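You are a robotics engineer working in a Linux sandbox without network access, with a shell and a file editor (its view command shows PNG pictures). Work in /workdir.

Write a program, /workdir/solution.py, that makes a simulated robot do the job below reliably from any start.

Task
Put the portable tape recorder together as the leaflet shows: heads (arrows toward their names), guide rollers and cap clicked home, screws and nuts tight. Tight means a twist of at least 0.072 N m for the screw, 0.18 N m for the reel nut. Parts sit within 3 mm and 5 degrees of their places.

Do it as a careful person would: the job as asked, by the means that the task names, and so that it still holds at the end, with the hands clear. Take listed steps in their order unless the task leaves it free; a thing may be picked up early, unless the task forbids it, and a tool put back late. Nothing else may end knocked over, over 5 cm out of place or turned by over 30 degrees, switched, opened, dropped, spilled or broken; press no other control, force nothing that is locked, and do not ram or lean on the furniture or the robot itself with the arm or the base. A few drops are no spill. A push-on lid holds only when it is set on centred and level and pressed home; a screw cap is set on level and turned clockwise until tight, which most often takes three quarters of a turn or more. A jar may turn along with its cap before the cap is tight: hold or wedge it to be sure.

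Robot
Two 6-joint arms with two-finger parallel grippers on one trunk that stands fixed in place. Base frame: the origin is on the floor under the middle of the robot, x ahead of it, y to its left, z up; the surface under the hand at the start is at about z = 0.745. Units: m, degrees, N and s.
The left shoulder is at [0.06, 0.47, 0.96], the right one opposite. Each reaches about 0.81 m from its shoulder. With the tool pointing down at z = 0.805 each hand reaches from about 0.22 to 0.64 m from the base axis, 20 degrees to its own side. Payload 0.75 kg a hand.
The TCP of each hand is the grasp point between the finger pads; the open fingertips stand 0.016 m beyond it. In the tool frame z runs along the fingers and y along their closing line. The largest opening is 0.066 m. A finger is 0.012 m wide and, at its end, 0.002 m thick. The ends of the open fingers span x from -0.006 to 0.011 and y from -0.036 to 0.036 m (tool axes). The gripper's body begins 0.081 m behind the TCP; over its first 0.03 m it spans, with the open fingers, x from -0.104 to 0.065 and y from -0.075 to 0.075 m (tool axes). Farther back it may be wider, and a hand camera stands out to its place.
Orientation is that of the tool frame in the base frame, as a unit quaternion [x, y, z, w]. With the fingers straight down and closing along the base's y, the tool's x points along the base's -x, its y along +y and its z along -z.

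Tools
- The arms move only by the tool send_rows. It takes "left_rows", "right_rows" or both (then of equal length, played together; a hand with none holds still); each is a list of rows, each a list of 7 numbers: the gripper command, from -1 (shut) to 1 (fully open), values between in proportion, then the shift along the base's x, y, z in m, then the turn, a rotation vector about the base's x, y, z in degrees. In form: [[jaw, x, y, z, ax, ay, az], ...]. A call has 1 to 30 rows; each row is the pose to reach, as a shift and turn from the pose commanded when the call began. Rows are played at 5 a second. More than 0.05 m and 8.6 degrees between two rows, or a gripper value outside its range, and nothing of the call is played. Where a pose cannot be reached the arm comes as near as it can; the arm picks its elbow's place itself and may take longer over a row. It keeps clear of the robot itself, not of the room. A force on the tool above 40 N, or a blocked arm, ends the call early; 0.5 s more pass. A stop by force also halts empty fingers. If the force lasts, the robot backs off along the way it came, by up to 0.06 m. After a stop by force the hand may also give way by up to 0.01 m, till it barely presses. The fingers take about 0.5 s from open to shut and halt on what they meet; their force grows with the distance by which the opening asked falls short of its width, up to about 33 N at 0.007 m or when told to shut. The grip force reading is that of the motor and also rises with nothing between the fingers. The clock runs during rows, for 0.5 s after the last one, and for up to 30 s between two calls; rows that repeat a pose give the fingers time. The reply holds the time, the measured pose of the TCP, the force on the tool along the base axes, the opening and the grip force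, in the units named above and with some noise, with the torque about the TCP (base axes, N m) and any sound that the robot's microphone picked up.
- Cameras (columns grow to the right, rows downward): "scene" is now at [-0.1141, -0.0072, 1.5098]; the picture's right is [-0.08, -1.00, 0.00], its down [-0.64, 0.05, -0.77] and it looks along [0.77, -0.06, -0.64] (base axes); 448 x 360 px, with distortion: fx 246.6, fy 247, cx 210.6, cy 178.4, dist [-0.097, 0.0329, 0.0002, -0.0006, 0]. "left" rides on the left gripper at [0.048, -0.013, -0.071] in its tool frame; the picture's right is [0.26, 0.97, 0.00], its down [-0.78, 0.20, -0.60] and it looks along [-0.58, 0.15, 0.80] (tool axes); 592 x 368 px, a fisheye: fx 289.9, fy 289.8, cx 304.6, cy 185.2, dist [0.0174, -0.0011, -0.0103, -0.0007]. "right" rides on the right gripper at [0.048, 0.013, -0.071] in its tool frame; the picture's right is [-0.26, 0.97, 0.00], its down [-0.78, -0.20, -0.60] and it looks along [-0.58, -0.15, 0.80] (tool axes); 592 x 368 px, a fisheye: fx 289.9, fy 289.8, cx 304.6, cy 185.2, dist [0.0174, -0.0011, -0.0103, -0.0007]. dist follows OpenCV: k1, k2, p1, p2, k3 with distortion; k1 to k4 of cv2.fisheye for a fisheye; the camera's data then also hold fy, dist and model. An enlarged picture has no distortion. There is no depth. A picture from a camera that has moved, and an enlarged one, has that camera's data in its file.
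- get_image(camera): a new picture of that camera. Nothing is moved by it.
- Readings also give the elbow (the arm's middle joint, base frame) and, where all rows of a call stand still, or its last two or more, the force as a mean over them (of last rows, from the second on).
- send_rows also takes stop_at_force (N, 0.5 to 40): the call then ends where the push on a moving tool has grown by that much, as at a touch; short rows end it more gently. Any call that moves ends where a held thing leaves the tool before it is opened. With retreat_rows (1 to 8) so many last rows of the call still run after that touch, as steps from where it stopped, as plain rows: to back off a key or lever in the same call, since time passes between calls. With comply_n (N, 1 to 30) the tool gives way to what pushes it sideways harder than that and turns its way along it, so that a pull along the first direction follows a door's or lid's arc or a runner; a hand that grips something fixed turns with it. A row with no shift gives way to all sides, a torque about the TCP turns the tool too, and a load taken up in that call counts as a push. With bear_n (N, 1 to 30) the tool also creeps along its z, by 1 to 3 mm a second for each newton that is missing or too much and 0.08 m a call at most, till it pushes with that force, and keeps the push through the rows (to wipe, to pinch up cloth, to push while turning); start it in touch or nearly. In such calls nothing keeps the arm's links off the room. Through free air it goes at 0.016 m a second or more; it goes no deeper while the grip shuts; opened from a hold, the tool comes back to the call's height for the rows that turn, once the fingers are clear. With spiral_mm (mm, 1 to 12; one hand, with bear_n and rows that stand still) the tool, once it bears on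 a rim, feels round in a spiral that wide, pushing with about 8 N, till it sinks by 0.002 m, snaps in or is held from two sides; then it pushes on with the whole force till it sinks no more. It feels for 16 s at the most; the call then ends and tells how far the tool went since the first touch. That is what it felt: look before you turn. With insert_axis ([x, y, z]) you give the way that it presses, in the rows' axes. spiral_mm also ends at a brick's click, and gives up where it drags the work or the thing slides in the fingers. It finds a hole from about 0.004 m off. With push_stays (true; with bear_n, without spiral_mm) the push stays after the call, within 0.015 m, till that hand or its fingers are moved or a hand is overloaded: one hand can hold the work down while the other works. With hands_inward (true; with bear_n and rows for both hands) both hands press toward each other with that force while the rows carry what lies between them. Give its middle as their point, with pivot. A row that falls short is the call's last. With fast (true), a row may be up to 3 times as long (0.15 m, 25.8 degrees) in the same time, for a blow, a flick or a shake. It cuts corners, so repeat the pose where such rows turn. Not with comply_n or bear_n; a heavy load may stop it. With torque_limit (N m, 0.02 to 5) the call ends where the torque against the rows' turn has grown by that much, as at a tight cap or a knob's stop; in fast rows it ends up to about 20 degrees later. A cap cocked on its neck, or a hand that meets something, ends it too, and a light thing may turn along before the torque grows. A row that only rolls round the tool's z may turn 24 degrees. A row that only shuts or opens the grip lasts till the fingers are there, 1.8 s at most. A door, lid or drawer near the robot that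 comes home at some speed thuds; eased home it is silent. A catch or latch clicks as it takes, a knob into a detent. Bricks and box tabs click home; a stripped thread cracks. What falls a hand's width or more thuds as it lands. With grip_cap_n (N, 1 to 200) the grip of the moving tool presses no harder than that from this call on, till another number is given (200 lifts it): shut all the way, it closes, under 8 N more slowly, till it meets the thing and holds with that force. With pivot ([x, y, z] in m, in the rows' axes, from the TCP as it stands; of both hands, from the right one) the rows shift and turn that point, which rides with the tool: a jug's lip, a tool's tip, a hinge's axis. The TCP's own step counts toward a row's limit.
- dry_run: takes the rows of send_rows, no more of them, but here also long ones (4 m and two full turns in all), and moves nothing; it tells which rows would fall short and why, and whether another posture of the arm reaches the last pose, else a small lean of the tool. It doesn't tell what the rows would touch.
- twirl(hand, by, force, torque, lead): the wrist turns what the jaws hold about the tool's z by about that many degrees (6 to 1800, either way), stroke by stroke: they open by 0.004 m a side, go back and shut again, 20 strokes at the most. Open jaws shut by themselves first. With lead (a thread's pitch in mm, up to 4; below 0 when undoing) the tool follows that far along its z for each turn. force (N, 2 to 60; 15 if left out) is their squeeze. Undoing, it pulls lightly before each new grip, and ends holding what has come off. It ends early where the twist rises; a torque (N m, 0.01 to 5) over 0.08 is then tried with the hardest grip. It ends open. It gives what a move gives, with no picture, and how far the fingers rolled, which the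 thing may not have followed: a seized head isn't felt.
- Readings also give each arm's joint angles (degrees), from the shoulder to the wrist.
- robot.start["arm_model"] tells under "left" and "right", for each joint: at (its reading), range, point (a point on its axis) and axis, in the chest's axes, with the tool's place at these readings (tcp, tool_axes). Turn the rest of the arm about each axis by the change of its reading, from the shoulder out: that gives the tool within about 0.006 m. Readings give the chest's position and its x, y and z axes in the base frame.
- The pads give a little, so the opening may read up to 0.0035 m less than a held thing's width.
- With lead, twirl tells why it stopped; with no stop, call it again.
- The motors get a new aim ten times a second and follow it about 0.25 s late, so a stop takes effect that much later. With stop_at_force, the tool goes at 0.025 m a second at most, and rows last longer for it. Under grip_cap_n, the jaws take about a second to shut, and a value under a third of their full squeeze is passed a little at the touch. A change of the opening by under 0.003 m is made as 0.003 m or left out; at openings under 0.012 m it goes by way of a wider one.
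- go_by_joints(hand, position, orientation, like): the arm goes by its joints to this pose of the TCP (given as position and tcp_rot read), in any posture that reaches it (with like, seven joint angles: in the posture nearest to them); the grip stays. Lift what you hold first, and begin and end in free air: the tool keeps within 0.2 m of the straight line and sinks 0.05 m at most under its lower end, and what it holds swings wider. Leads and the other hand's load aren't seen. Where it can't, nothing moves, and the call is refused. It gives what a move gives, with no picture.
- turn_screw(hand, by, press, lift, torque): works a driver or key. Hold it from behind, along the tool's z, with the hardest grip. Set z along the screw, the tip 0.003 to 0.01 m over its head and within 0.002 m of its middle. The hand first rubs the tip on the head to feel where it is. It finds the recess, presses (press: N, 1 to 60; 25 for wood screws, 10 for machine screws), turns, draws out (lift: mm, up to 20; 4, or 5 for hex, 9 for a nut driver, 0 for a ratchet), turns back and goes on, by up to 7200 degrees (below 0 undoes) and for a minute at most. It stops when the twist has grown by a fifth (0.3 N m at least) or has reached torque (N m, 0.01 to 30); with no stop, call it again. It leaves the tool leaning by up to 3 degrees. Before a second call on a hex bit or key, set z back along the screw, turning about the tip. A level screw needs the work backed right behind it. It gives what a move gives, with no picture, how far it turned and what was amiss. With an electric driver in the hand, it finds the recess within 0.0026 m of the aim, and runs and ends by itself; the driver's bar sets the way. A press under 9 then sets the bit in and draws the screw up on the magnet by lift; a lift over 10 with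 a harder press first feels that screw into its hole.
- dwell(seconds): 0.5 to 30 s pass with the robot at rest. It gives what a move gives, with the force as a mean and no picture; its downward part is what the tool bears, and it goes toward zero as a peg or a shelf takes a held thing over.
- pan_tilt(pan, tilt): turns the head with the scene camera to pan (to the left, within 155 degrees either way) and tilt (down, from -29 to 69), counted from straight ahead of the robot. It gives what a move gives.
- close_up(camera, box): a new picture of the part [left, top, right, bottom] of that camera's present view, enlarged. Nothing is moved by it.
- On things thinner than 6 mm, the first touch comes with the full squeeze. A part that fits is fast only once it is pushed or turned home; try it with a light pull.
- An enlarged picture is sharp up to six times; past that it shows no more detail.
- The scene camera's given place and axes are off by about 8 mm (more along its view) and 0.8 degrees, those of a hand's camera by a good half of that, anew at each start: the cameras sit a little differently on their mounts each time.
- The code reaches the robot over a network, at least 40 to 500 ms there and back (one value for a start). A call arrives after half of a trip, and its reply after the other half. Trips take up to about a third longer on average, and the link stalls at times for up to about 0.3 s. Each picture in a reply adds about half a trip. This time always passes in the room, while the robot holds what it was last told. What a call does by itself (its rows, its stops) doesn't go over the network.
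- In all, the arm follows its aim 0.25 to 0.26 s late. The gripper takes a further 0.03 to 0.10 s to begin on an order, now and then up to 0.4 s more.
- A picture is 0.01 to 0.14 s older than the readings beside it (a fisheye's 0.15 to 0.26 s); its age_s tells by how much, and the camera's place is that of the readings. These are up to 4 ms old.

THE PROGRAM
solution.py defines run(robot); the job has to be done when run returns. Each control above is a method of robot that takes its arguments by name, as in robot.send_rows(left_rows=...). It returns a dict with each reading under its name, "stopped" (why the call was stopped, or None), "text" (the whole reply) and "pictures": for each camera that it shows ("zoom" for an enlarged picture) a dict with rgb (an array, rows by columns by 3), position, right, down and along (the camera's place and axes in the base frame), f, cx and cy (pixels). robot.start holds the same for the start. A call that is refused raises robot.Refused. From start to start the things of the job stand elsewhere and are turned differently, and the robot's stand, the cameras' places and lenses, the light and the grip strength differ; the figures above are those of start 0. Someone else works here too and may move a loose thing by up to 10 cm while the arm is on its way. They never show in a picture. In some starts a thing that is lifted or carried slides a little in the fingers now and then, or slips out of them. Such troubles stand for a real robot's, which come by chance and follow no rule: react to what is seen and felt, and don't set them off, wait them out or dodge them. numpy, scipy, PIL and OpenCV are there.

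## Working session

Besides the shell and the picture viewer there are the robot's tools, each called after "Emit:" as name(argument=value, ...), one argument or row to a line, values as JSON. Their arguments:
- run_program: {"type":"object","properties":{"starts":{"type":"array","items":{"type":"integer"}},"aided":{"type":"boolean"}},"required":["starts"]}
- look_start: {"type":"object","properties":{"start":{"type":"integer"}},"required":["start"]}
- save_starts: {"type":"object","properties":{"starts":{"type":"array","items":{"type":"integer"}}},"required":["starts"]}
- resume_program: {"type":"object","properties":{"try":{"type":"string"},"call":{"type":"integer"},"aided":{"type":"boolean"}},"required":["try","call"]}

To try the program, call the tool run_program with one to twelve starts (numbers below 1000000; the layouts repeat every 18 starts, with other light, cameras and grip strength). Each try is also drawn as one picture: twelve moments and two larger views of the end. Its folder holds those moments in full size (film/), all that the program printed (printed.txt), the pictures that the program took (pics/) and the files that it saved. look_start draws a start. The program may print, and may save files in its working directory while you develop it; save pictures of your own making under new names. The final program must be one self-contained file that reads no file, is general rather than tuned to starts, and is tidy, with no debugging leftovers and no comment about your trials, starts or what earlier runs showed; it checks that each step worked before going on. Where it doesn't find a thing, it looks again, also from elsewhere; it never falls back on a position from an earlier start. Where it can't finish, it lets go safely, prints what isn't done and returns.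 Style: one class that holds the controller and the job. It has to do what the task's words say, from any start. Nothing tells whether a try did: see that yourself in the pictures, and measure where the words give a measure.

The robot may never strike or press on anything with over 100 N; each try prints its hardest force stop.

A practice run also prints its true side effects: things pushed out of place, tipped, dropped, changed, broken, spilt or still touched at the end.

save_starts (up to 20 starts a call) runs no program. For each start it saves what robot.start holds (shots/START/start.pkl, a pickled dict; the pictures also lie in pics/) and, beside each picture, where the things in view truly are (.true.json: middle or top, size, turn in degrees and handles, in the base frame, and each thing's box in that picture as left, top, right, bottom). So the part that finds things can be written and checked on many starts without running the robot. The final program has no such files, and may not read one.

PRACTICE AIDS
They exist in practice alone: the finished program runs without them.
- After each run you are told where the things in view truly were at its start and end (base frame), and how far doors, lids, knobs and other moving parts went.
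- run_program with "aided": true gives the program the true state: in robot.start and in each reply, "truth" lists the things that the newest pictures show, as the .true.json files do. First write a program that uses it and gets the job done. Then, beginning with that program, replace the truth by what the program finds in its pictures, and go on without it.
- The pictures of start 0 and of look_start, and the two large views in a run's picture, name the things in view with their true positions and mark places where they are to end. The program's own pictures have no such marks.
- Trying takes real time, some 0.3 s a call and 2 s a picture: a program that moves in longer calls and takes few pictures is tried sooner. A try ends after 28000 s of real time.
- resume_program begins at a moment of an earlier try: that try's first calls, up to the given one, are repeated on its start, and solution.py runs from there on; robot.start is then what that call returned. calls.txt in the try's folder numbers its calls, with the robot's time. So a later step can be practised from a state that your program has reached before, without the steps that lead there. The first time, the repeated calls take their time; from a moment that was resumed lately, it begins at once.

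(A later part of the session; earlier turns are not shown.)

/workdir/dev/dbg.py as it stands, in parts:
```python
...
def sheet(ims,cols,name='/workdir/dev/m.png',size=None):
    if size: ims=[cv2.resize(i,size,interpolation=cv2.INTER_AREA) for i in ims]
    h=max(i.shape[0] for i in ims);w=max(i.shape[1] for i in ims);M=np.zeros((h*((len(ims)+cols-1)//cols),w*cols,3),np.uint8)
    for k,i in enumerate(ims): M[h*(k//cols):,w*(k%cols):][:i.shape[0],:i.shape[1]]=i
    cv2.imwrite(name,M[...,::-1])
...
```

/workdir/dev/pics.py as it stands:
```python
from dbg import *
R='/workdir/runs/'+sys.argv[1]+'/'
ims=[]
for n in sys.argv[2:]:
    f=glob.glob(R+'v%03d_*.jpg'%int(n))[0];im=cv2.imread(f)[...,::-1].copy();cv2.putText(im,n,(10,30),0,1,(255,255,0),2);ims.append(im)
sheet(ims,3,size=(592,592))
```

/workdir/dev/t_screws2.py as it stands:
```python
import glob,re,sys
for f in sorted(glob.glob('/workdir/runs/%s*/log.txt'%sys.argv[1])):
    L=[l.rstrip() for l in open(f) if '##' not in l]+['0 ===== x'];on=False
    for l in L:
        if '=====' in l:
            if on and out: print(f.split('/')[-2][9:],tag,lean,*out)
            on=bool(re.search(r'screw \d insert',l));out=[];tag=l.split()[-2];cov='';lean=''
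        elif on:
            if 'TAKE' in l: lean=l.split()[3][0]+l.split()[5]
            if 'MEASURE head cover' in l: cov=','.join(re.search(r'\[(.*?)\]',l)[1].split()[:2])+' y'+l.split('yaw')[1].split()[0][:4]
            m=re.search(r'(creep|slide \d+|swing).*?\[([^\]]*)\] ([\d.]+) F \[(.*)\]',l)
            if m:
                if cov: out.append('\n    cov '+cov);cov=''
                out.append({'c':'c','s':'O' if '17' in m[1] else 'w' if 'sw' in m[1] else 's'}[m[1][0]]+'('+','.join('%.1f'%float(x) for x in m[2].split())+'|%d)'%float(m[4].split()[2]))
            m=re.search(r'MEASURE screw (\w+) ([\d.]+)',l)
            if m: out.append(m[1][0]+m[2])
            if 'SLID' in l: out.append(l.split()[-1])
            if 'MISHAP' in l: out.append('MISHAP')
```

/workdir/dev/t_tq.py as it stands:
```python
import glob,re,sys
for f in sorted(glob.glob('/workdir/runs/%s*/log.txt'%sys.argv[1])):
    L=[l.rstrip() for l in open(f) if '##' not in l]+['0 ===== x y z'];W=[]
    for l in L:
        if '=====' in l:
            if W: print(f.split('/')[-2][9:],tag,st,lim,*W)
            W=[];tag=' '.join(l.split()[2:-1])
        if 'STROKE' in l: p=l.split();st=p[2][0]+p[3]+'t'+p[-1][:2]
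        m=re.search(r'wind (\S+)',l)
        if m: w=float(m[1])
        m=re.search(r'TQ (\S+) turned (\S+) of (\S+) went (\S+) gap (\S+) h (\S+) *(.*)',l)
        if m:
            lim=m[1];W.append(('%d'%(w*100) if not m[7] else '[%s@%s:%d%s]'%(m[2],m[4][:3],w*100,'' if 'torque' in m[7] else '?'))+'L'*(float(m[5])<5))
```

```bash
cd /workdir/dev; python3 t_screws2.py 030 | cut -c1-260
```

```text
164 4 l40 
    cov -0.7,0.8 y-0.5 c(-1.3,1.4,13.9|-2) c(1.7,1.7,14.7|-1) c(-0.9,-0.0,11.8|-2) c(0.4,-0.7,10.4|-1) s(-0.7,0.1,5.2|1) True 
    cov 1.6,-0.7 y1.34 c(1.3,-2.1,15.3|2) c(1.4,-2.0,15.2|6) c(2.3,-1.0,15.3|4) c(-2.8,-0.1,12.1|4) s(-0.5,1.4,10.9|4) False 
    cov -0.7,0.7 y0.28 c(0.3,0.1,13.9|0) c(-1.4,0.3,12.4|-1) c(0.0,-0.3,12.8|1) c(-0.5,0.4,10.2|1) s(0.4,1.1,4.8|2) True w(0.9,0.7,5.7|-2) T0.56
164 5 r40 
    cov 0.3,0.6 y0.75 c(0.4,1.1,15.0|2) c(0.3,1.1,13.7|1) c(-0.7,-0.5,12.9|1) c(0.1,-0.8,9.3|-1) s(-1.0,-0.6,7.4|3) s(-0.7,0.0,6.2|5) s(-0.5,-0.0,6.0|9) True 
    cov 0.2,-0.5 y0.26 c(-0.3,0.0,14.5|2) c(-0.0,0.2,12.0|0) c(-0.0,0.2,12.0|0) c(-0.4,-0.0,11.6|2) s(-1.7,3.5,11.2|6) False 
    cov -0.5,0.5 y0.4 c(-1.0,0.6,14.2|0) c(0.4,1.0,13.6|0) c(0.7,-0.6,11.9|1) c(-0.9,-0.0,9.9|2) s(-0.9,0.2,6.9|2) s(-0.5,0.7,6.5|6) s(-0.5,0.5,6.1|8) s(-1.2,1.5,6.4|6) s(-0.7,1.3,6.0|13) s(-1.0,1.6,6.4|8) s(-1.0,1.5,5.7|17) True w(1.0,1.7,6.1|8) T0.57
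166 4 r45 
    cov -0.6,-0.8 y-0.0 c(-2.0,-1.9,16.0|4) c(-0.7,-1.5,15.8|8) c(0.4,0.8,11.9|4) c(0.0,0.4,7.3|-2) s(0.3,-0.9,5.4|3) True w(0.0,-2.4,5.4|2) T0.55
166 5 l50 
    cov -0.2,0.4 y-0.6 c(-1.1,-0.3,16.2|4) c(-1.0,0.1,16.1|6) c(-0.6,0.5,16.1|8) c(-0.4,0.7,16.1|6) s(-2.2,-1.2,16.0|3) False 
    cov -0.9,0.4 y-0.3 c(-0.9,1.0,12.4|1) c(-0.6,1.0,12.0|0) c(-0.4,-1.0,13.0|1) c(-0.0,-0.9,13.1|4) s(-0.8,-2.3,12.9|5) False 
    cov -0.2,0.7 y-0.3 c(0.3,0.2,13.6|1) c(0.3,0.2,13.6|1) c(1.5,0.4,13.1|1) c(0.0,0.9,7.7|0) s(-1.5,-1.5,8.2|3) s(-0.8,-0.2,4.3|6) True w(-0.9,-0.2,3.9|4) T0.48
169 4 l-60 
    cov 0.2,0.4 y-0.2 c(0.4,1.0,15.6|2) c(-0.2,1.2,13.0|1) c(0.4,0.6,13.7|1) c(-0.4,-0.5,9.1|1) s(0.2,-0.2,5.8|2) True 
    cov -0.4,-0.2 y0.2 c(0.2,-0.5,14.4|2) c(-0.2,-0.4,13.0|2) c(-0.2,-0.4,13.0|2) c(-0.3,-0.2,9.6|2) s(0.2,0.6,7.9|3) s(-0.2,-0.2,4.9|4) True w(-0.7,-1.1,4.6|6) T0.78
169 5 r50 
    cov 0.1,0.2 y-0.2 c(-0.1,0.1,15.9|1) c(-0.1,0.1,15.7|6) c(-0.1,0.1,15.7|6) c(-0.1,0.1,15.7|6) s(-1.2,1.3,16.0|8) False 
    cov -1.2,-0.6 y-0.1 c(-0.3,0.2,13.2|1) c(-0.4,-0.8,12.8|0) c(-0.4,-0.5,12.8|1) c(-0.3,0.6,12.3|3) s(-0.3,-0.1,4.4|0) True MISHAP F0.35
169 5  MISHAP
169 5  MISHAP
169 5  MISHAP
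170 4 l40 
    cov 1.5,1.3 y0.29 c(0.6,1.4,14.1|2) c(0.6,1.4,14.1|2) c(0.6,0.0,13.2|1) c(-0.0,-0.4,9.6|2) s(1.1,0.9,5.8|1) True 
    cov 1.3,0.7 y0.76 c(0.0,0.7,13.3|2) c(0.5,0.9,12.8|1) c(-0.6,-0.6,12.2|0) c(0.2,0.2,10.4|1) s(-0.2,-0.2,7.4|2) s(0.4,0.2,5.8|4) True w(-0.5,-0.6,5.5|8) T0.63
170 5 r40 
    cov -0.2,1.1 y1.08 c(-0.1,2.5,16.2|-1) c(1.8,1.7,13.3|3) c(-0.1,-1.0,12.6|-1) c(-0.4,-0.6,6.9|0) s(-1.2,-0.6,6.0|3) s(-1.1,-0.7,5.9|9) True 
    cov -0.,-0.5 y0.13 c(0.4,-0.5,15.6|-2) c(0.6,-0.9,12.3|-1) c(-0.0,-0.4,12.0|0) c(-0.0,-0.9,11.8|-2) s(-0.5,-0.4,8.9|2) s(-0.6,-0.2,6.8|3) s(-2.5,-1.5,6.0|2) s(-2.4,-1.4,5.6|6) True w(-1.6,1.4,5.8|-1) T0.64
172 4 l40 
    cov -0.3,1. y0.12 c(0.4,1.3,14.8|4) c(-0.3,0.8,14.9|4) c(-0.3,1.0,14.9|7) c(-0.7,0.4,14.8|7) s(0.4,2.6,13.8|1) False 
    cov 0.,0. y-0.9 c(-0.1,0.6,14.8|1) c(0.1,0.9,12.5|2) c(0.5,0.4,10.7|-1) c(0.2,-0.2,11.1|-2) s(0.0,-0.5,6.5|0) s(-0.4,0.0,4.0|3) True w(0.2,0.1,4.0|0) T0.67
172 5 l40 
    cov -1.3,1.3 y0.24 c(-0.5,1.2,14.1|-1) c(-0.5,1.2,14.1|-1) c(0.1,0.1,12.8|1) c(0.1,-0.2,10.2|1) s(0.3,-0.2,4.9|5) True w(0.1,-0.7,5.4|0) T0.62
173 4 l45 
    cov -0.9,0.3 y-0.1 c(-0.8,-1.8,13.1|-1) c(-0.8,0.1,12.4|1) c(0.1,-0.4,12.8|0) c(0.3,-0.2,10.3|0) s(-1.7,0.8,4.3|0) True MISHAP F0.19
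173 4 l-40 
    cov 0.,-1.5 y-0.7 c(-0.9,-1.2,14.1|1) c(0.2,-0.6,13.0|0) c(0.1,0.9,14.7|0) c(-0.5,0.1,9.0|0) s(1.1,0.9,5.7|2) True w(1.3,0.1,5.1|-1) T0.76
173 5  MISHAP
173 5 r-50 MISHAP
173 5  MISHAP
174 4 l95 MISHAP
174 4 l-60 MISHAP
174 4 l-50 
    cov -0.5,0. y-0.1 c(-1.4,-0.2,13.6|1) c(-0.0,-0.3,13.4|0) c(-0.0,-0.3,13.4|0) c(0.2,-0.4,8.8|-1) s(0.8,0.1,6.9|3) s(0.1,0.1,4.7|3) True 
    cov -0.3,-0.4 y0.03 c(-1.5,-1.5,13.3|-2) c(-0.2,-0.2,14.4|-2) c(-0.2,-0.2,14.4|-2) c(-0.4,0.1,9.7|-2) s(0.2,-0.3,4.1|1) True w(-0.2,-0.4,4.4|-1) T0.79
174 5 r-40 
    cov -1.,0.5 y0.21 c(0.4,1.2,12.2|-1) c(-0.5,-0.4,12.3|-3) c(-0.4,-0.1,13.9|-2) c(-0.9,1.1,11.9|4) s(0.1,-1.0,6.2|1) s(0.2,-0.4,4.3|6) True 
    cov -0.6,0.4 y0.05 c(-0.3,0.6,14.1|0) c(-0.3,0.6,14.1|0) c(0.8,-0.5,12.1|0) c(-0.6,-0.6,8.9|2) s(-0.6,2.3,7.4|4) s(-0.9,2.3,6.9|2) s(-0.1,1.5,4.2|4) True w(1.2,1.7,4.4|5) T0.76
176 4 l-40 
    cov -0.7,-0.3 y-0.0 c(-0.7,-0.0,15.3|3) c(-0.0,1.5,15.3|3) c(-0.8,0.1,12.1|1) c(-1.5,-0.4,7.1|-2) s(-1.1,0.4,7.0|7) s(-1.0,0.3,7.0|11) s(-1.0,0.4,7.0|8) s(-1.0,0.3,7.0|14) s(-0.9,0.6,6.8|8) s(-0.9,0.4,6.9|17) s(-0.8,0.5,6.8|7) True w(-1.0,0.5,6.3|6) T0.57
```

```bash
cd /workdir/dev; python3 - <<'E'
from dbg import *
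ims=[]
for R,ns in (('030_start169',(26,27,28)),('030_start173',(18,19,20))):
    for n in ns:
        f=glob.glob('/workdir/runs/%s/v%03d_*.jpg'%(R,n))[0];im=cv2.imread(f)[...,::-1].copy();cv2.putText(im,R[-3:]+' %d'%n,(10,30),0,1,(255,255,0),2);ims.append(im)
sheet(ims,3,size=(592,592))
E
grep -v '##' ../runs/030_start173/log.txt | sed -n '/408 look right/,$p' | cut -c1-220 | head -40
```

```text
   408 look right -> v030
   408   rest screw True 0.73 0.47 moved [ 7.5 18.2  0.7] at [557.  -71.2 819. ] tilt 80.99
   410   settle 1 calls, miss [ 0.2 -0.9  0.8] of 1.5 Fz 0.2
   411 look right -> v031
   418   settle 8 calls, miss [ 0.3 -0.1 -0.2] of 0.6 Fz 1.2
   421   settle 3 calls, miss [-0.3  0.5 -0.7] of 0.6 Fz 1.6
   421   second 0.51 [-0.3  0.5 -0.5  1.4 -0.  -0.2]
   422   grip 0 -> 7.8 33.2
   426   !! stopped in row 7 (right hand): the arm was blocked; the commanded pose is now the measured one ['follow', 'g', 'glide', 'travel', 'offer']
   426 MISHAP screw: stopped in row 7 (right hand): the arm was blocked; the commanded pose is now the measured one
   426    in ['run', 'advance', 'insert', 'offer', 'travel', 'glide']
   431 look right -> v032
   431   held 0.40 0.37 grip at [ 4.4  0.3 14.6] slid [0.15 0.32 0.88] [-0.4  0.7  0.3] gap 7.8
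   443   settle 14 calls, miss [-4.8  3.8  3.7] of 2 Fz 12.7
   446   grip 18 -> 18.7 1.9
   448   grip 28.7 -> 29.1 1.9
   454 overview [1922  691] -> v033
   454   spot 0.75 [506.7  -7.5 811.3] -95.1
   454   things 0.74 block:1.40 emeel:1.40 emeel:1.38 reble:1.45 reble:1.25 scver:1.22 guler:1.29 piler:1.29 renut:1.33 renut:1.27 rocap:1.34 plead:1.28 reead:1.25 guler:1.22 caeve:1.17 screw:1.09 eread:1.02
   454   things 0.81 screw:1.29 eread:0.94
   454 SURVEY 19 rec [504.2 -11.6 814.4] -95.17 err [ 0.1  0.1 -0.3 -0.5  0.5 -3.5] [-1.4 -0.3  0.1  3.4  1.3 -1. ] [ 4.3  0.3 -0.1 -0.  -0.  -0.1] cpu 162.2 MB 344
   454 ===== screw 5 insert
   454 state at call 293
   494 look right -> v034
   494   rest screw True 0.69 0.68 moved [ 6.7 19.   5.9] at [541.2 -82.9 824.2] tilt 179.99
   498 look right -> v035
   498   rest screw False 0.59 0.21 moved [ -1.8 -12.3   0. ] at [539.4 -95.1 824.2] tilt 179.99
   498 MISHAP screw: the screw is not where it was
   498    in ['run', 'advance', 'insert', 'fetch', 'visit']
   498 ENOUGH
   498 END 1 done; mishaps 4 cpu 165.87 MB 344
```

View /workdir/dev/m.png

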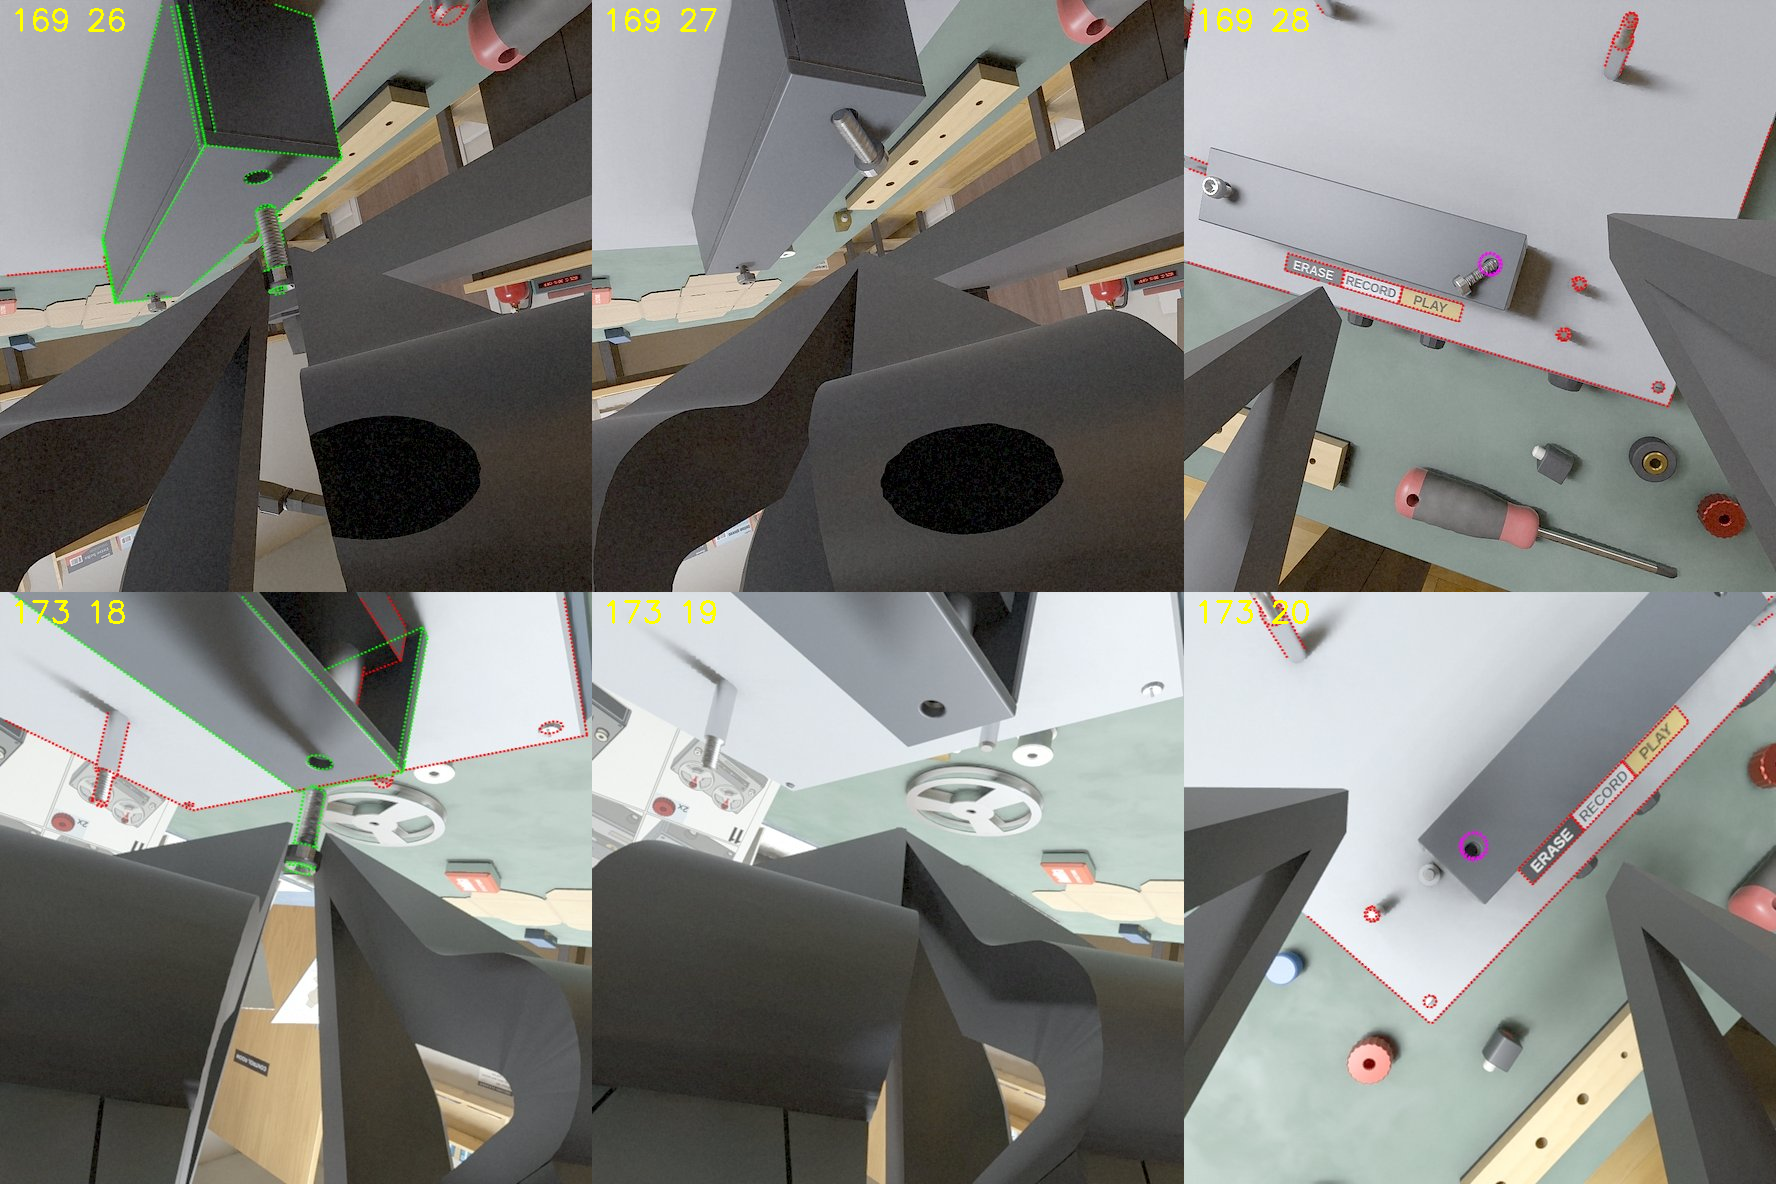

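```bash
cd /workdir/dev; python3 t_tq.py 030 | cut -c1-420; grep -l -i crack ../runs/0[23]*/log.txt; grep -h -o "heard: [a-z ,]*" ../runs/029*/log.txt ../runs/030*/log.txt | sort | uniq -c
```

```text
162 reel nut 15 r-60t49 0.19 10 10 8 10 11 7 11 5 14 10 11 13 8 8 6 8 7 7 7 7 11 9 6 14 9 5 11 10 12 16 14 6 8 10 19 [30@5.8:2] [1@5.9:-19] [2@5.9:1] [1@5.9:-7]
164 screw 4 l-120t29 0.07 12 6 13 7 4 7 7 9 8 9 7 12 11 11 9 8 5 13 11 16 8 6
166 screw 4 r-110t34 0.07 15 7 7 9 14 5 9 7 10 9 7 11 11
170 screw 4 l-240t0. 0.07 5 8 10 13 9 10 10 10 11 [20@4.8:0] 15 [10@5.3:-6]
170 screw 5 r-110t35 0.07 7 7 6 6 10 8 6 9 5 5 7 9 9 3 11 3 4 8 11 6 11 [3@5.1:-3] [111@5.1:-2?]L
172 screw 4 l-240t4. 0.07 9 7 8 12 6 10 9 7 21 [1@4.8:1]
174 screw 4 l-110t35 0.07 9 10 11 10 9 10 9 5 9 7 9 10 7 6 11 12 9 9 14 8 7 8 6 [38@5.6:-1] [2@5.7:2] [2@5.7:-6]
174 screw 5 r-110t34 0.07 9 11 8 10 10 11 10 7 4 5 11 9 7 7 4
175 reel nut 15 l-90t34 0.24 9 9 10 10 11 10 6 9 7 11 8 7 11 10 13 13 8 11 10 9 11 10 9 [56@5.7:8] [3@5.9:-19] [2@5.9:-5] [3@5.9:-3]
176 screw 4 l-140t19 0.07 7 8 7 8 8 10 9 12 9 7 3 5 7 8 11 [24@4.6:1] [31@4.7:2] [38@4.7:2]
179 reel nut 16 r-100t39 0.24 11 8 14 15 9 12 9 13 11 11 9 12 6 5 11 7 6 8 14 6 17 8 [42@6.1:-5] [1@6.2:3] [16@6.2:20] [20@6.2:-2]
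     52 heard: snap
      2 heard: thud
```

```bash
cd /workdir/runs; grep -v '##' 030_start178/log.txt | sed -n '/head cover 3 insert/,$p' | cut -c1-230 | head -70; echo; grep -v '##' 030_start174/log.txt | sed -n '/screw 4 insert/,$p' | cut -c1-200 | head -50
```

```text
   102 ===== head cover 3 insert
   102 state at call 39
   102 ===== head cover 3 insert
   102 state at call 39
   126 look right -> v008
   126   rest head cover True 0.79 0.83 moved [ 1.6 -0.5 -0.8] at [ 350.6 -160.7  761.3] tilt 0.73
   126   SIDE -0.64 was 80 truth []
   126 TAKE head cover right lean 10 cost 0.16 rise 0.0 last True end [456.  -49.7 814. ] -90 0 tilts 10 10 cpu 52.01
   134 look right -> v009
   134   rest head cover True 0.72 0.87 moved [ 0.8  1.9 -1.9] at [ 351.4 -158.8  759.4] tilt 1.07
   137   settle 1 calls, miss [0.9 0.3 2. ] of 1.5 Fz 1.4
   138 look right -> v010
   141   settle 2 calls, miss [ 0.5  0.2 -0.1] of 0.6 Fz 0.6
   145   settle 3 calls, miss [0.4 0.3 0.2] of 0.6 Fz 2.0
   145   second 0.91 [-0.4  0.   0.5 -0.1 -0.3 -0.2]
   146   grip 0 -> 32.6 33.1
   152   !! stopped in row 12 (right hand): the held thing left the tool; the commanded pose is now the measured one ['follow', 'g', 'glide', 'travel', 'offer']
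   152 MISHAP head cover: stopped in row 12 (right hand): the held thing left the tool; the commanded pose is now the measured one
   152    in ['run', 'advance', 'insert', 'offer', 'travel', 'glide']
   153   grip 10.0 -> 9.9 0.0
   160 overview [1922  695] -> v011
   160   spot 0.8 [523.4 -54.7 819.8] -88.32
   160   things 0.74 block:1.32 emeel:1.40 emeel:1.40 reble:1.45 reble:1.44 scver:1.05 guler:1.39 piler:1.33 renut:1.37 rocap:1.34 screw:1.35 screw:1.28 renut:1.26 reead:1.19 plead:1.17 eread:1.17 caeve:1.12
   160   things 0.81 
   160 SURVEY 17 rec [516.  -67.5 814.1] -89.86 err [ 0.4 -0.2  0.2 -1.1 -0.2 -3.9] [-0.6 -0.3  0.1  1.5  0.  -1.1] [ 12.  -12.9  -0.4   0.   -0.1  -1.5] cpu 75.46 MB 332
   160 ===== head cover 3 insert
   160 state at call 72
   194 look left -> v012
   194   things 0.74 
   199 look left -> v013
   199   things 0.74 
   205 look left -> v014
   205   things 0.74 
   212 look left -> v015
   212   things 0.74 hever:1.15
   232 look right -> v016
   232   rest head cover True 0.53 0.53 moved [-8.7  1.1 -2.2] at [308.2 -90.6 759.7] tilt 0.34
   232   SIDE 0 was -93 truth []
   237 look right -> v017
   237   rest head cover True 0.44 0.58 moved [-17.3   3.4  -0. ] at [290.9 -87.2 759.7] tilt 0.91
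   237   SIDE 0.13 was -93 truth []
   237 TAKE head cover right lean 20 cost 2.45 rise 8.32 last True end [456.  -49.7 814. ] -90 0 tilts 20 20 cpu 83.17
   245 look right -> v018
   245   rest head cover False 0.21 0.56 moved [-2.3 -3.1 -0.7] at [288.6 -90.2 759. ] tilt 0.92
   253 look right -> v019
   253   rest head cover False 0.18 0.55 moved [-2.8 -9.  -0.9] at [288.2 -96.2 758.8] tilt 0.89
   253 MISHAP head cover: the head cover is not where it was
   253    in ['run', 'advance', 'insert', 'fetch', 'take', 'visit']
   255   grip 66 -> 65.9 0.1
   261 overview [1922  695] -> v020
   261   spot 0.8 [523.4 -54.7 819.8] -88.32
   261   things 0.74 block:1.32 emeel:1.40 emeel:1.40 reble:1.44 reble:1.44 scver:1.04 guler:1.39 piler:1.32 renut:1.38 rocap:1.34 screw:1.38 screw:1.32 renut:1.25 reead:1.18 eread:1.17 plead:1.16 caeve:1.13
   261   things 0.81 
   261 SURVEY 17 rec [516.  -67.5 814.1] -89.86 err [ 0.4 -0.2  0.2 -1.1 -0.2 -3.9] [-0.6 -0.3  0.1  1.5  0.  -1.1] [ 12.  -12.9  -0.4   0.   -0.1  -1.5] cpu 109.68 MB 343
   261 ===== head cover 3 insert
   261 state at call 114
   299 look left -> v021
   299   things 0.74 
   304 look left -> v022
   304   things 0.74 
   310 look left -> v023
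   310   things 0.74 
   316 look left -> v024
   316   things 0.74 hever:1.07
   334 look right -> v025
   334   things 0.74 hever:1.03
   341 look right -> v026
   341   things 0.74 
   347 look right -> v027
   347   things 0.74 

   167 ===== screw 4 insert
   167 state at call 101
   167 TAKE screw left lean 95 cost 3.96 rise 0.0 last False end [375.5 -38.5 747.3] -75 81 tilts 14 14 cpu 42.86
   175 look left -> v014
   175   rest screw True 0.8 0.49 moved [ 2.2 -0.2  0.2] at [601.5 251.2 748.9] tilt 81.01
   178   settle 2 calls, miss [ 0.6 -0.1  0.1] of 1.5 Fz 2.1
   179 look left -> v015
   190   settle 13 calls, miss [-0.3 -0.3 -0. ] of 0.6 Fz -2.3
   193   settle 4 calls, miss [ 0.3 -0.3  1.1] of 0.6 Fz 2.4
   193   second 0.55 [-0.1  0.5  0.2  0.2 -0.  -0. ]
   194   grip 0 -> 7.7 32.7
   199   !! stopped in row 7 (left hand): the held thing left the tool; the commanded pose is now the measured one ['follow', 'g', 'glide', 'travel', 'put_down']
   199 MISHAP screw: stopped in row 7 (left hand): the held thing left the tool; the commanded pose is now the measured one
   199    in ['run', 'advance', 'insert', 'fetch', 'put_down', 'travel', 'glide']
   200   grip 10.0 -> 10.1 0.1
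   205 overview [1926  697] -> v016
   205   spot 0.7 [592.7 -19.5 821.1] -76.19
   205   things 0.74 block:1.32 emeel:1.39 emeel:1.34 reble:1.49 reble:1.45 scver:1.15 guler:1.39 piler:1.33 renut:1.37 renut:1.35 rocap:1.40 screw:1.44 screw:1.39 plead:1.29 reead:1.26 guler:1.25 cae
   205   things 0.81 
   205 SURVEY 19 rec [584.1 -23.5 814.4] -76.26 err [ 0.9  0.3 -0.4 -0.4  2.2 -3.9] [-0.1 -0.2  0.1  1.9 -1.5  2.7] [ -0.1 -15.9  -0.1  -0.   -0.1  -0.1] cpu 65.26 MB 342
   205 ===== screw 4 insert
   205 state at call 142
   205 TAKE screw left lean -60 cost 2.97 rise 3.87 last True end [506.3  42.  833.3] 24 0 tilts 21 60 cpu 66.58
   235 look left -> v017
   235   rest screw True 0.79 0.49 moved [0.41 0.04 0.15] at [567.1 204.3 748.9] tilt 81.0
   239   settle 3 calls, miss [-0.1  0.9 -0.2] of 1.5 Fz 2.2
   240 look left -> v018
   241   settle 2 calls, miss [ 0.   0.5 -0. ] of 0.6 Fz 1.5
   253   settle 13 calls, miss [-0.3  0.4  0.8] of 0.6 Fz 0.9
   253   second 0.43 [-0.6  0.3 -0.1  1.2  0.2 -0.2]
   254   grip 0 -> 0.0 26.1
   254 MISHAP screw: the screw is not between the fingers
   254    in ['run', 'advance', 'insert', 'fetch', 'take', 'check_grip']
   255   grip 10.0 -> 10.1 0.0
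   261 overview [1926  697] -> v019
   261   spot 0.7 [592.7 -19.5 821.1] -76.19
   261   things 0.74 block:1.32 emeel:1.40 emeel:1.34 reble:1.49 reble:1.45 scver:1.15 guler:1.39 piler:1.33 renut:1.37 renut:1.33 rocap:1.40 screw:1.43 screw:1.39 plead:1.30 guler:1.25 reead:1.23 cae
   261   things 0.81 
   261 SURVEY 19 rec [584.1 -23.5 814.4] -76.26 err [ 0.9  0.3 -0.4 -0.4  2.2 -3.9] [-0.1 -0.2  0.1  1.9 -1.5  2.7] [ -0.1 -15.9  -0.1  -0.   -0.1  -0.1] cpu 88.97 MB 342
   261 ===== screw 4 insert
   261 state at call 179
   261 TAKE screw left lean -50 cost 2.07 rise 0.0 last True end [506.3  42.  833.3] 24 0 tilts 31 50 cpu 89.93
   290 look left -> v020
   290   rest screw True 0.8 0.63 moved [0.5  0.51 0.19] at [562.  212.9 748.9] tilt 80.97
   292   settle 1 calls, miss [-0.6 -0.9  0.6] of 1.5 Fz 1.6
   293 look left -> v021
   300   settle 8 calls, miss [-0.4  0.   0.6] of 0.6 Fz -3.3
   303   settle 4 calls, miss [-0.1  0.5 -0.6] of 0.6 Fz 2.0
   303   second 0.6 [-0.2  0.5 -0.1  1.6 -0.  -0.2]
   305   grip 0 -> 7.7 32.8
```

```bash
cd /workdir/dev; python3 pics.py 030_start178 10 11 15 16 17 18; grep -n -E "held thing left" ../runs/029*/log.txt ../runs/02[5-8]*/log.txt | cut -c1-230
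```

```text
../runs/029_start144/log.txt:376:   904   !! stopped in row 13 (right hand): the held thing left the tool; the commanded pose is now the measured one ['follow', 'g', 'tighten', 'advance', 'g']
../runs/029_start144/log.txt:383:   931   !! stopped in row 13 (right hand): the held thing left the tool; the commanded pose is now the measured one ['follow', 'g', 'tighten', 'advance', 'g']
../runs/029_start144/log.txt:389:   943   !! stopped in row 13 (right hand): the held thing left the tool; the commanded pose is now the measured one ['follow', 'g', 'tighten', 'advance', 'g']
../runs/029_start144/log.txt:392:   954   !! stopped in row 13 (right hand): the held thing left the tool; the commanded pose is now the measured one ['follow', 'g', 'tighten', 'advance', 'g']
../runs/029_start144/log.txt:395:   964   !! stopped in row 13 (right hand): the held thing left the tool; the commanded pose is now the measured one ['follow', 'g', 'tighten', 'advance', 'g']
../runs/029_start148/log.txt:63:   215   !! stopped in row 1 (right hand): the held thing left the tool; the commanded pose is now the measured one ['follow', 'g', 'glide', 'travel', 'put_down']
../runs/029_start148/log.txt:64:   215 MISHAP erase head: stopped in row 1 (right hand): the held thing left the tool; the commanded pose is now the measured one
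../runs/029_start148/log.txt:95:   324 TOW stopped in row 17 (left hand): the held thing left the tool; the commanded pose is now the measured one left [-77.8   3.2  -1.6] of [-142.    5.    0.] [ 3. -4. -1.] 0.0 right [-44.    0.
../runs/029_start150/log.txt:280:   617   !! stopped in row 3 (right hand): the held thing left the tool; the commanded pose is now the measured one ['follow', 'g', 'slide', 'insert', 'advance']
../runs/029_start150/log.txt:451:  1165   !! stopped in row 14 (right hand): the held thing left the tool; the commanded pose is now the measured one ['follow', 'g', 'tighten', 'advance', 'g']
../runs/029_start150/log.txt:454:  1176   !! stopped in row 14 (right hand): the held thing left the tool; the commanded pose is now the measured one ['follow', 'g', 'tighten', 'advance', 'g']
../runs/029_start150/log.txt:457:  1187   !! stopped in row 14 (right hand): the held thing left the tool; the commanded pose is now the measured one ['follow', 'g', 'tighten', 'advance', 'g']
../runs/029_start150/log.txt:465:  1208   !! stopped in row 15 (right hand): the held thing left the tool; the commanded pose is now the measured one ['follow', 'g', 'tighten', 'advance', 'g']
../runs/029_start150/log.txt:470:  1227   !! stopped in row 15 (right hand): the held thing left the tool; the commanded pose is now the measured one ['follow', 'g', 'tighten', 'advance', 'g']
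../runs/029_start154/log.txt:75:   317 TOW stopped in row 17 (left hand): the held thing left the tool; the commanded pose is now the measured one left [-77.2  -8.2  -0.9] of [-146.  -23.    0.] [ 0. -1.  0.] 0.0 right [-55.  -21.
../runs/029_start159/log.txt:461:  1099   !! stopped in row 9 (left hand): the held thing left the tool; the commanded pose is now the measured one ['follow', 'g', 'tighten', 'advance', 'g']
../runs/026_start5/log.txt:39:   140   !! stopped in row 3 (left hand): the held thing left the tool; the commanded pose is now the measured one ['follow', 'g', 'glide', 'lift', 'take']
../runs/026_start5/log.txt:40:   140 MISHAP erase head: stopped in row 3 (left hand): the held thing left the tool; the commanded pose is now the measured one
../runs/027_start77/log.txt:39:   138   !! stopped in row 4 (left hand): the held thing left the tool; the commanded pose is now the measured one ['follow', 'g', 'glide', 'travel', 'put_down']
../runs/027_start77/log.txt:40:   138 MISHAP erase head: stopped in row 4 (left hand): the held thing left the tool; the commanded pose is now the measured one
../runs/027_start99/log.txt:157:   460   !! stopped in row 8 (right hand): the held thing left the tool; the commanded pose is now the measured one ['follow', 'g', 'tighten', 'advance', 'g']
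../runs/027_start99/log.txt:182:   567   !! stopped in row 11 (right hand): the held thing left the tool; the commanded pose is now the measured one ['follow', 'g', 'tighten', 'advance', 'g']
../runs/028_start10/log.txt:75:   284 TOW stopped in row 20 (right hand): the held thing left the tool; the commanded pose is now the measured one left [-79.   -7.6  -0.6] of [-137.  -23.   -0.] [ 2. -0.  1.] 5.7 right [-75.5 -20.
../runs/028_start109/log.txt:156:   494   !! stopped in row 15 (right hand): the held thing left the tool; the commanded pose is now the measured one ['follow', 'g', 'tighten', 'advance', 'g']
../runs/028_start109/log.txt:162:   508   !! stopped in row 12 (right hand): the held thing left the tool; the commanded pose is now the measured one ['follow', 'g', 'tighten', 'advance', 'g']
../runs/028_start109/log.txt:165:   519   !! stopped in row 13 (right hand): the held thing left the tool; the commanded pose is now the measured one ['follow', 'g', 'tighten', 'advance', 'g']
../runs/028_start109/log.txt:168:   531   !! stopped in row 12 (right hand): the held thing left the tool; the commanded pose is now the measured one ['follow', 'g', 'tighten', 'advance', 'g']
../runs/028_start109/log.txt:176:   555   !! stopped in row 12 (right hand): the held thing left the tool; the commanded pose is now the measured one ['follow', 'g', 'tighten', 'advance', 'g']
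../runs/028_start109/log.txt:179:   567   !! stopped in row 12 (right hand): the held thing left the tool; the commanded pose is now the measured one ['follow', 'g', 'tighten', 'advance', 'g']
../runs/028_start109/log.txt:182:   578   !! stopped in row 13 (right hand): the held thing left the tool; the commanded pose is now the measured one ['follow', 'g', 'tighten', 'advance', 'g']
../runs/028_start109/log.txt:185:   590   !! stopped in row 13 (right hand): the held thing left the tool; the commanded pose is now the measured one ['follow', 'g', 'tighten', 'advance', 'g']
../runs/028_start109/log.txt:191:   604   !! stopped in row 13 (right hand): the held thing left the tool; the commanded pose is now the measured one ['follow', 'g', 'tighten', 'advance', 'g']
../runs/028_start109/log.txt:194:   616   !! stopped in row 13 (right hand): the held thing left the tool; the commanded pose is now the measured one ['follow', 'g', 'tighten', 'advance', 'g']
../runs/028_start117/log.txt:90:   220   !! stopped in row 17 (left hand): the held thing left the tool; the commanded pose is now the measured one ['follow', 'g', 'slide', 'insert', 'advance']
../runs/028_start22/log.txt:75:   292 TOW stopped in row 14 (left hand): the held thing left the tool; the commanded pose is now the measured one left [-61.6   4.1   0.8] of [-139.    3.   -0.] [ 1. -2.  0.] 0.0 right [-36.2   0.5
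../runs/028_start22/log.txt:92:   375 TOW stopped in row 29 (left hand): the held thing left the tool; the commanded pose is now the measured one left [-99.9  -5.3   9.3] of [-103.   -1.   -0.] [ 1. -2. -1.] 0.0 right [-55.7   2. 
../runs/028_start28/log.txt:78:   228 TOW stopped in row 17 (right hand): the held thing left the tool; the commanded pose is now the measured one left [-65.1   1.9  -3.2] of [-137.  -22.   -0.] [ 3. -2. -0.] 0.0 right [-56.8 -16.
../runs/028_start40/log.txt:88:   294 TOW stopped in row 13 (left hand): the held thing left the tool; the commanded pose is now the measured one left [-56.8   1.7  -3.4] of [-138.    3.   -0.] [-3.  1.  1.] 0.0 right [-27.7   0.4
../runs/028_start46/log.txt:75:   238 TOW stopped in row 16 (left hand): the held thing left the tool; the commanded pose is now the measured one left [-67.3  -6.8  -3.2] of [-137.  -21.   -0.] [-0.  1. -1.] 0.0 right [-47.5 -16.6
../runs/028_start46/log.txt:104:   351 TOW stopped in row 24 (left hand): the held thing left the tool; the commanded pose is now the measured one left [-81.1  -6.4  -1.1] of [-109.  -17.   -0.] [-0.  0.  1.] 0.0 right [-60.  -11.
../runs/028_start58/log.txt:75:   265 TOW stopped in row 16 (left hand): the held thing left the tool; the commanded pose is now the measured one left [-63.2   8.6  -2.1] of [-139.    4.    0.] [ 1. -2. -0.] 0.0 right [-41.5   1.7
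```

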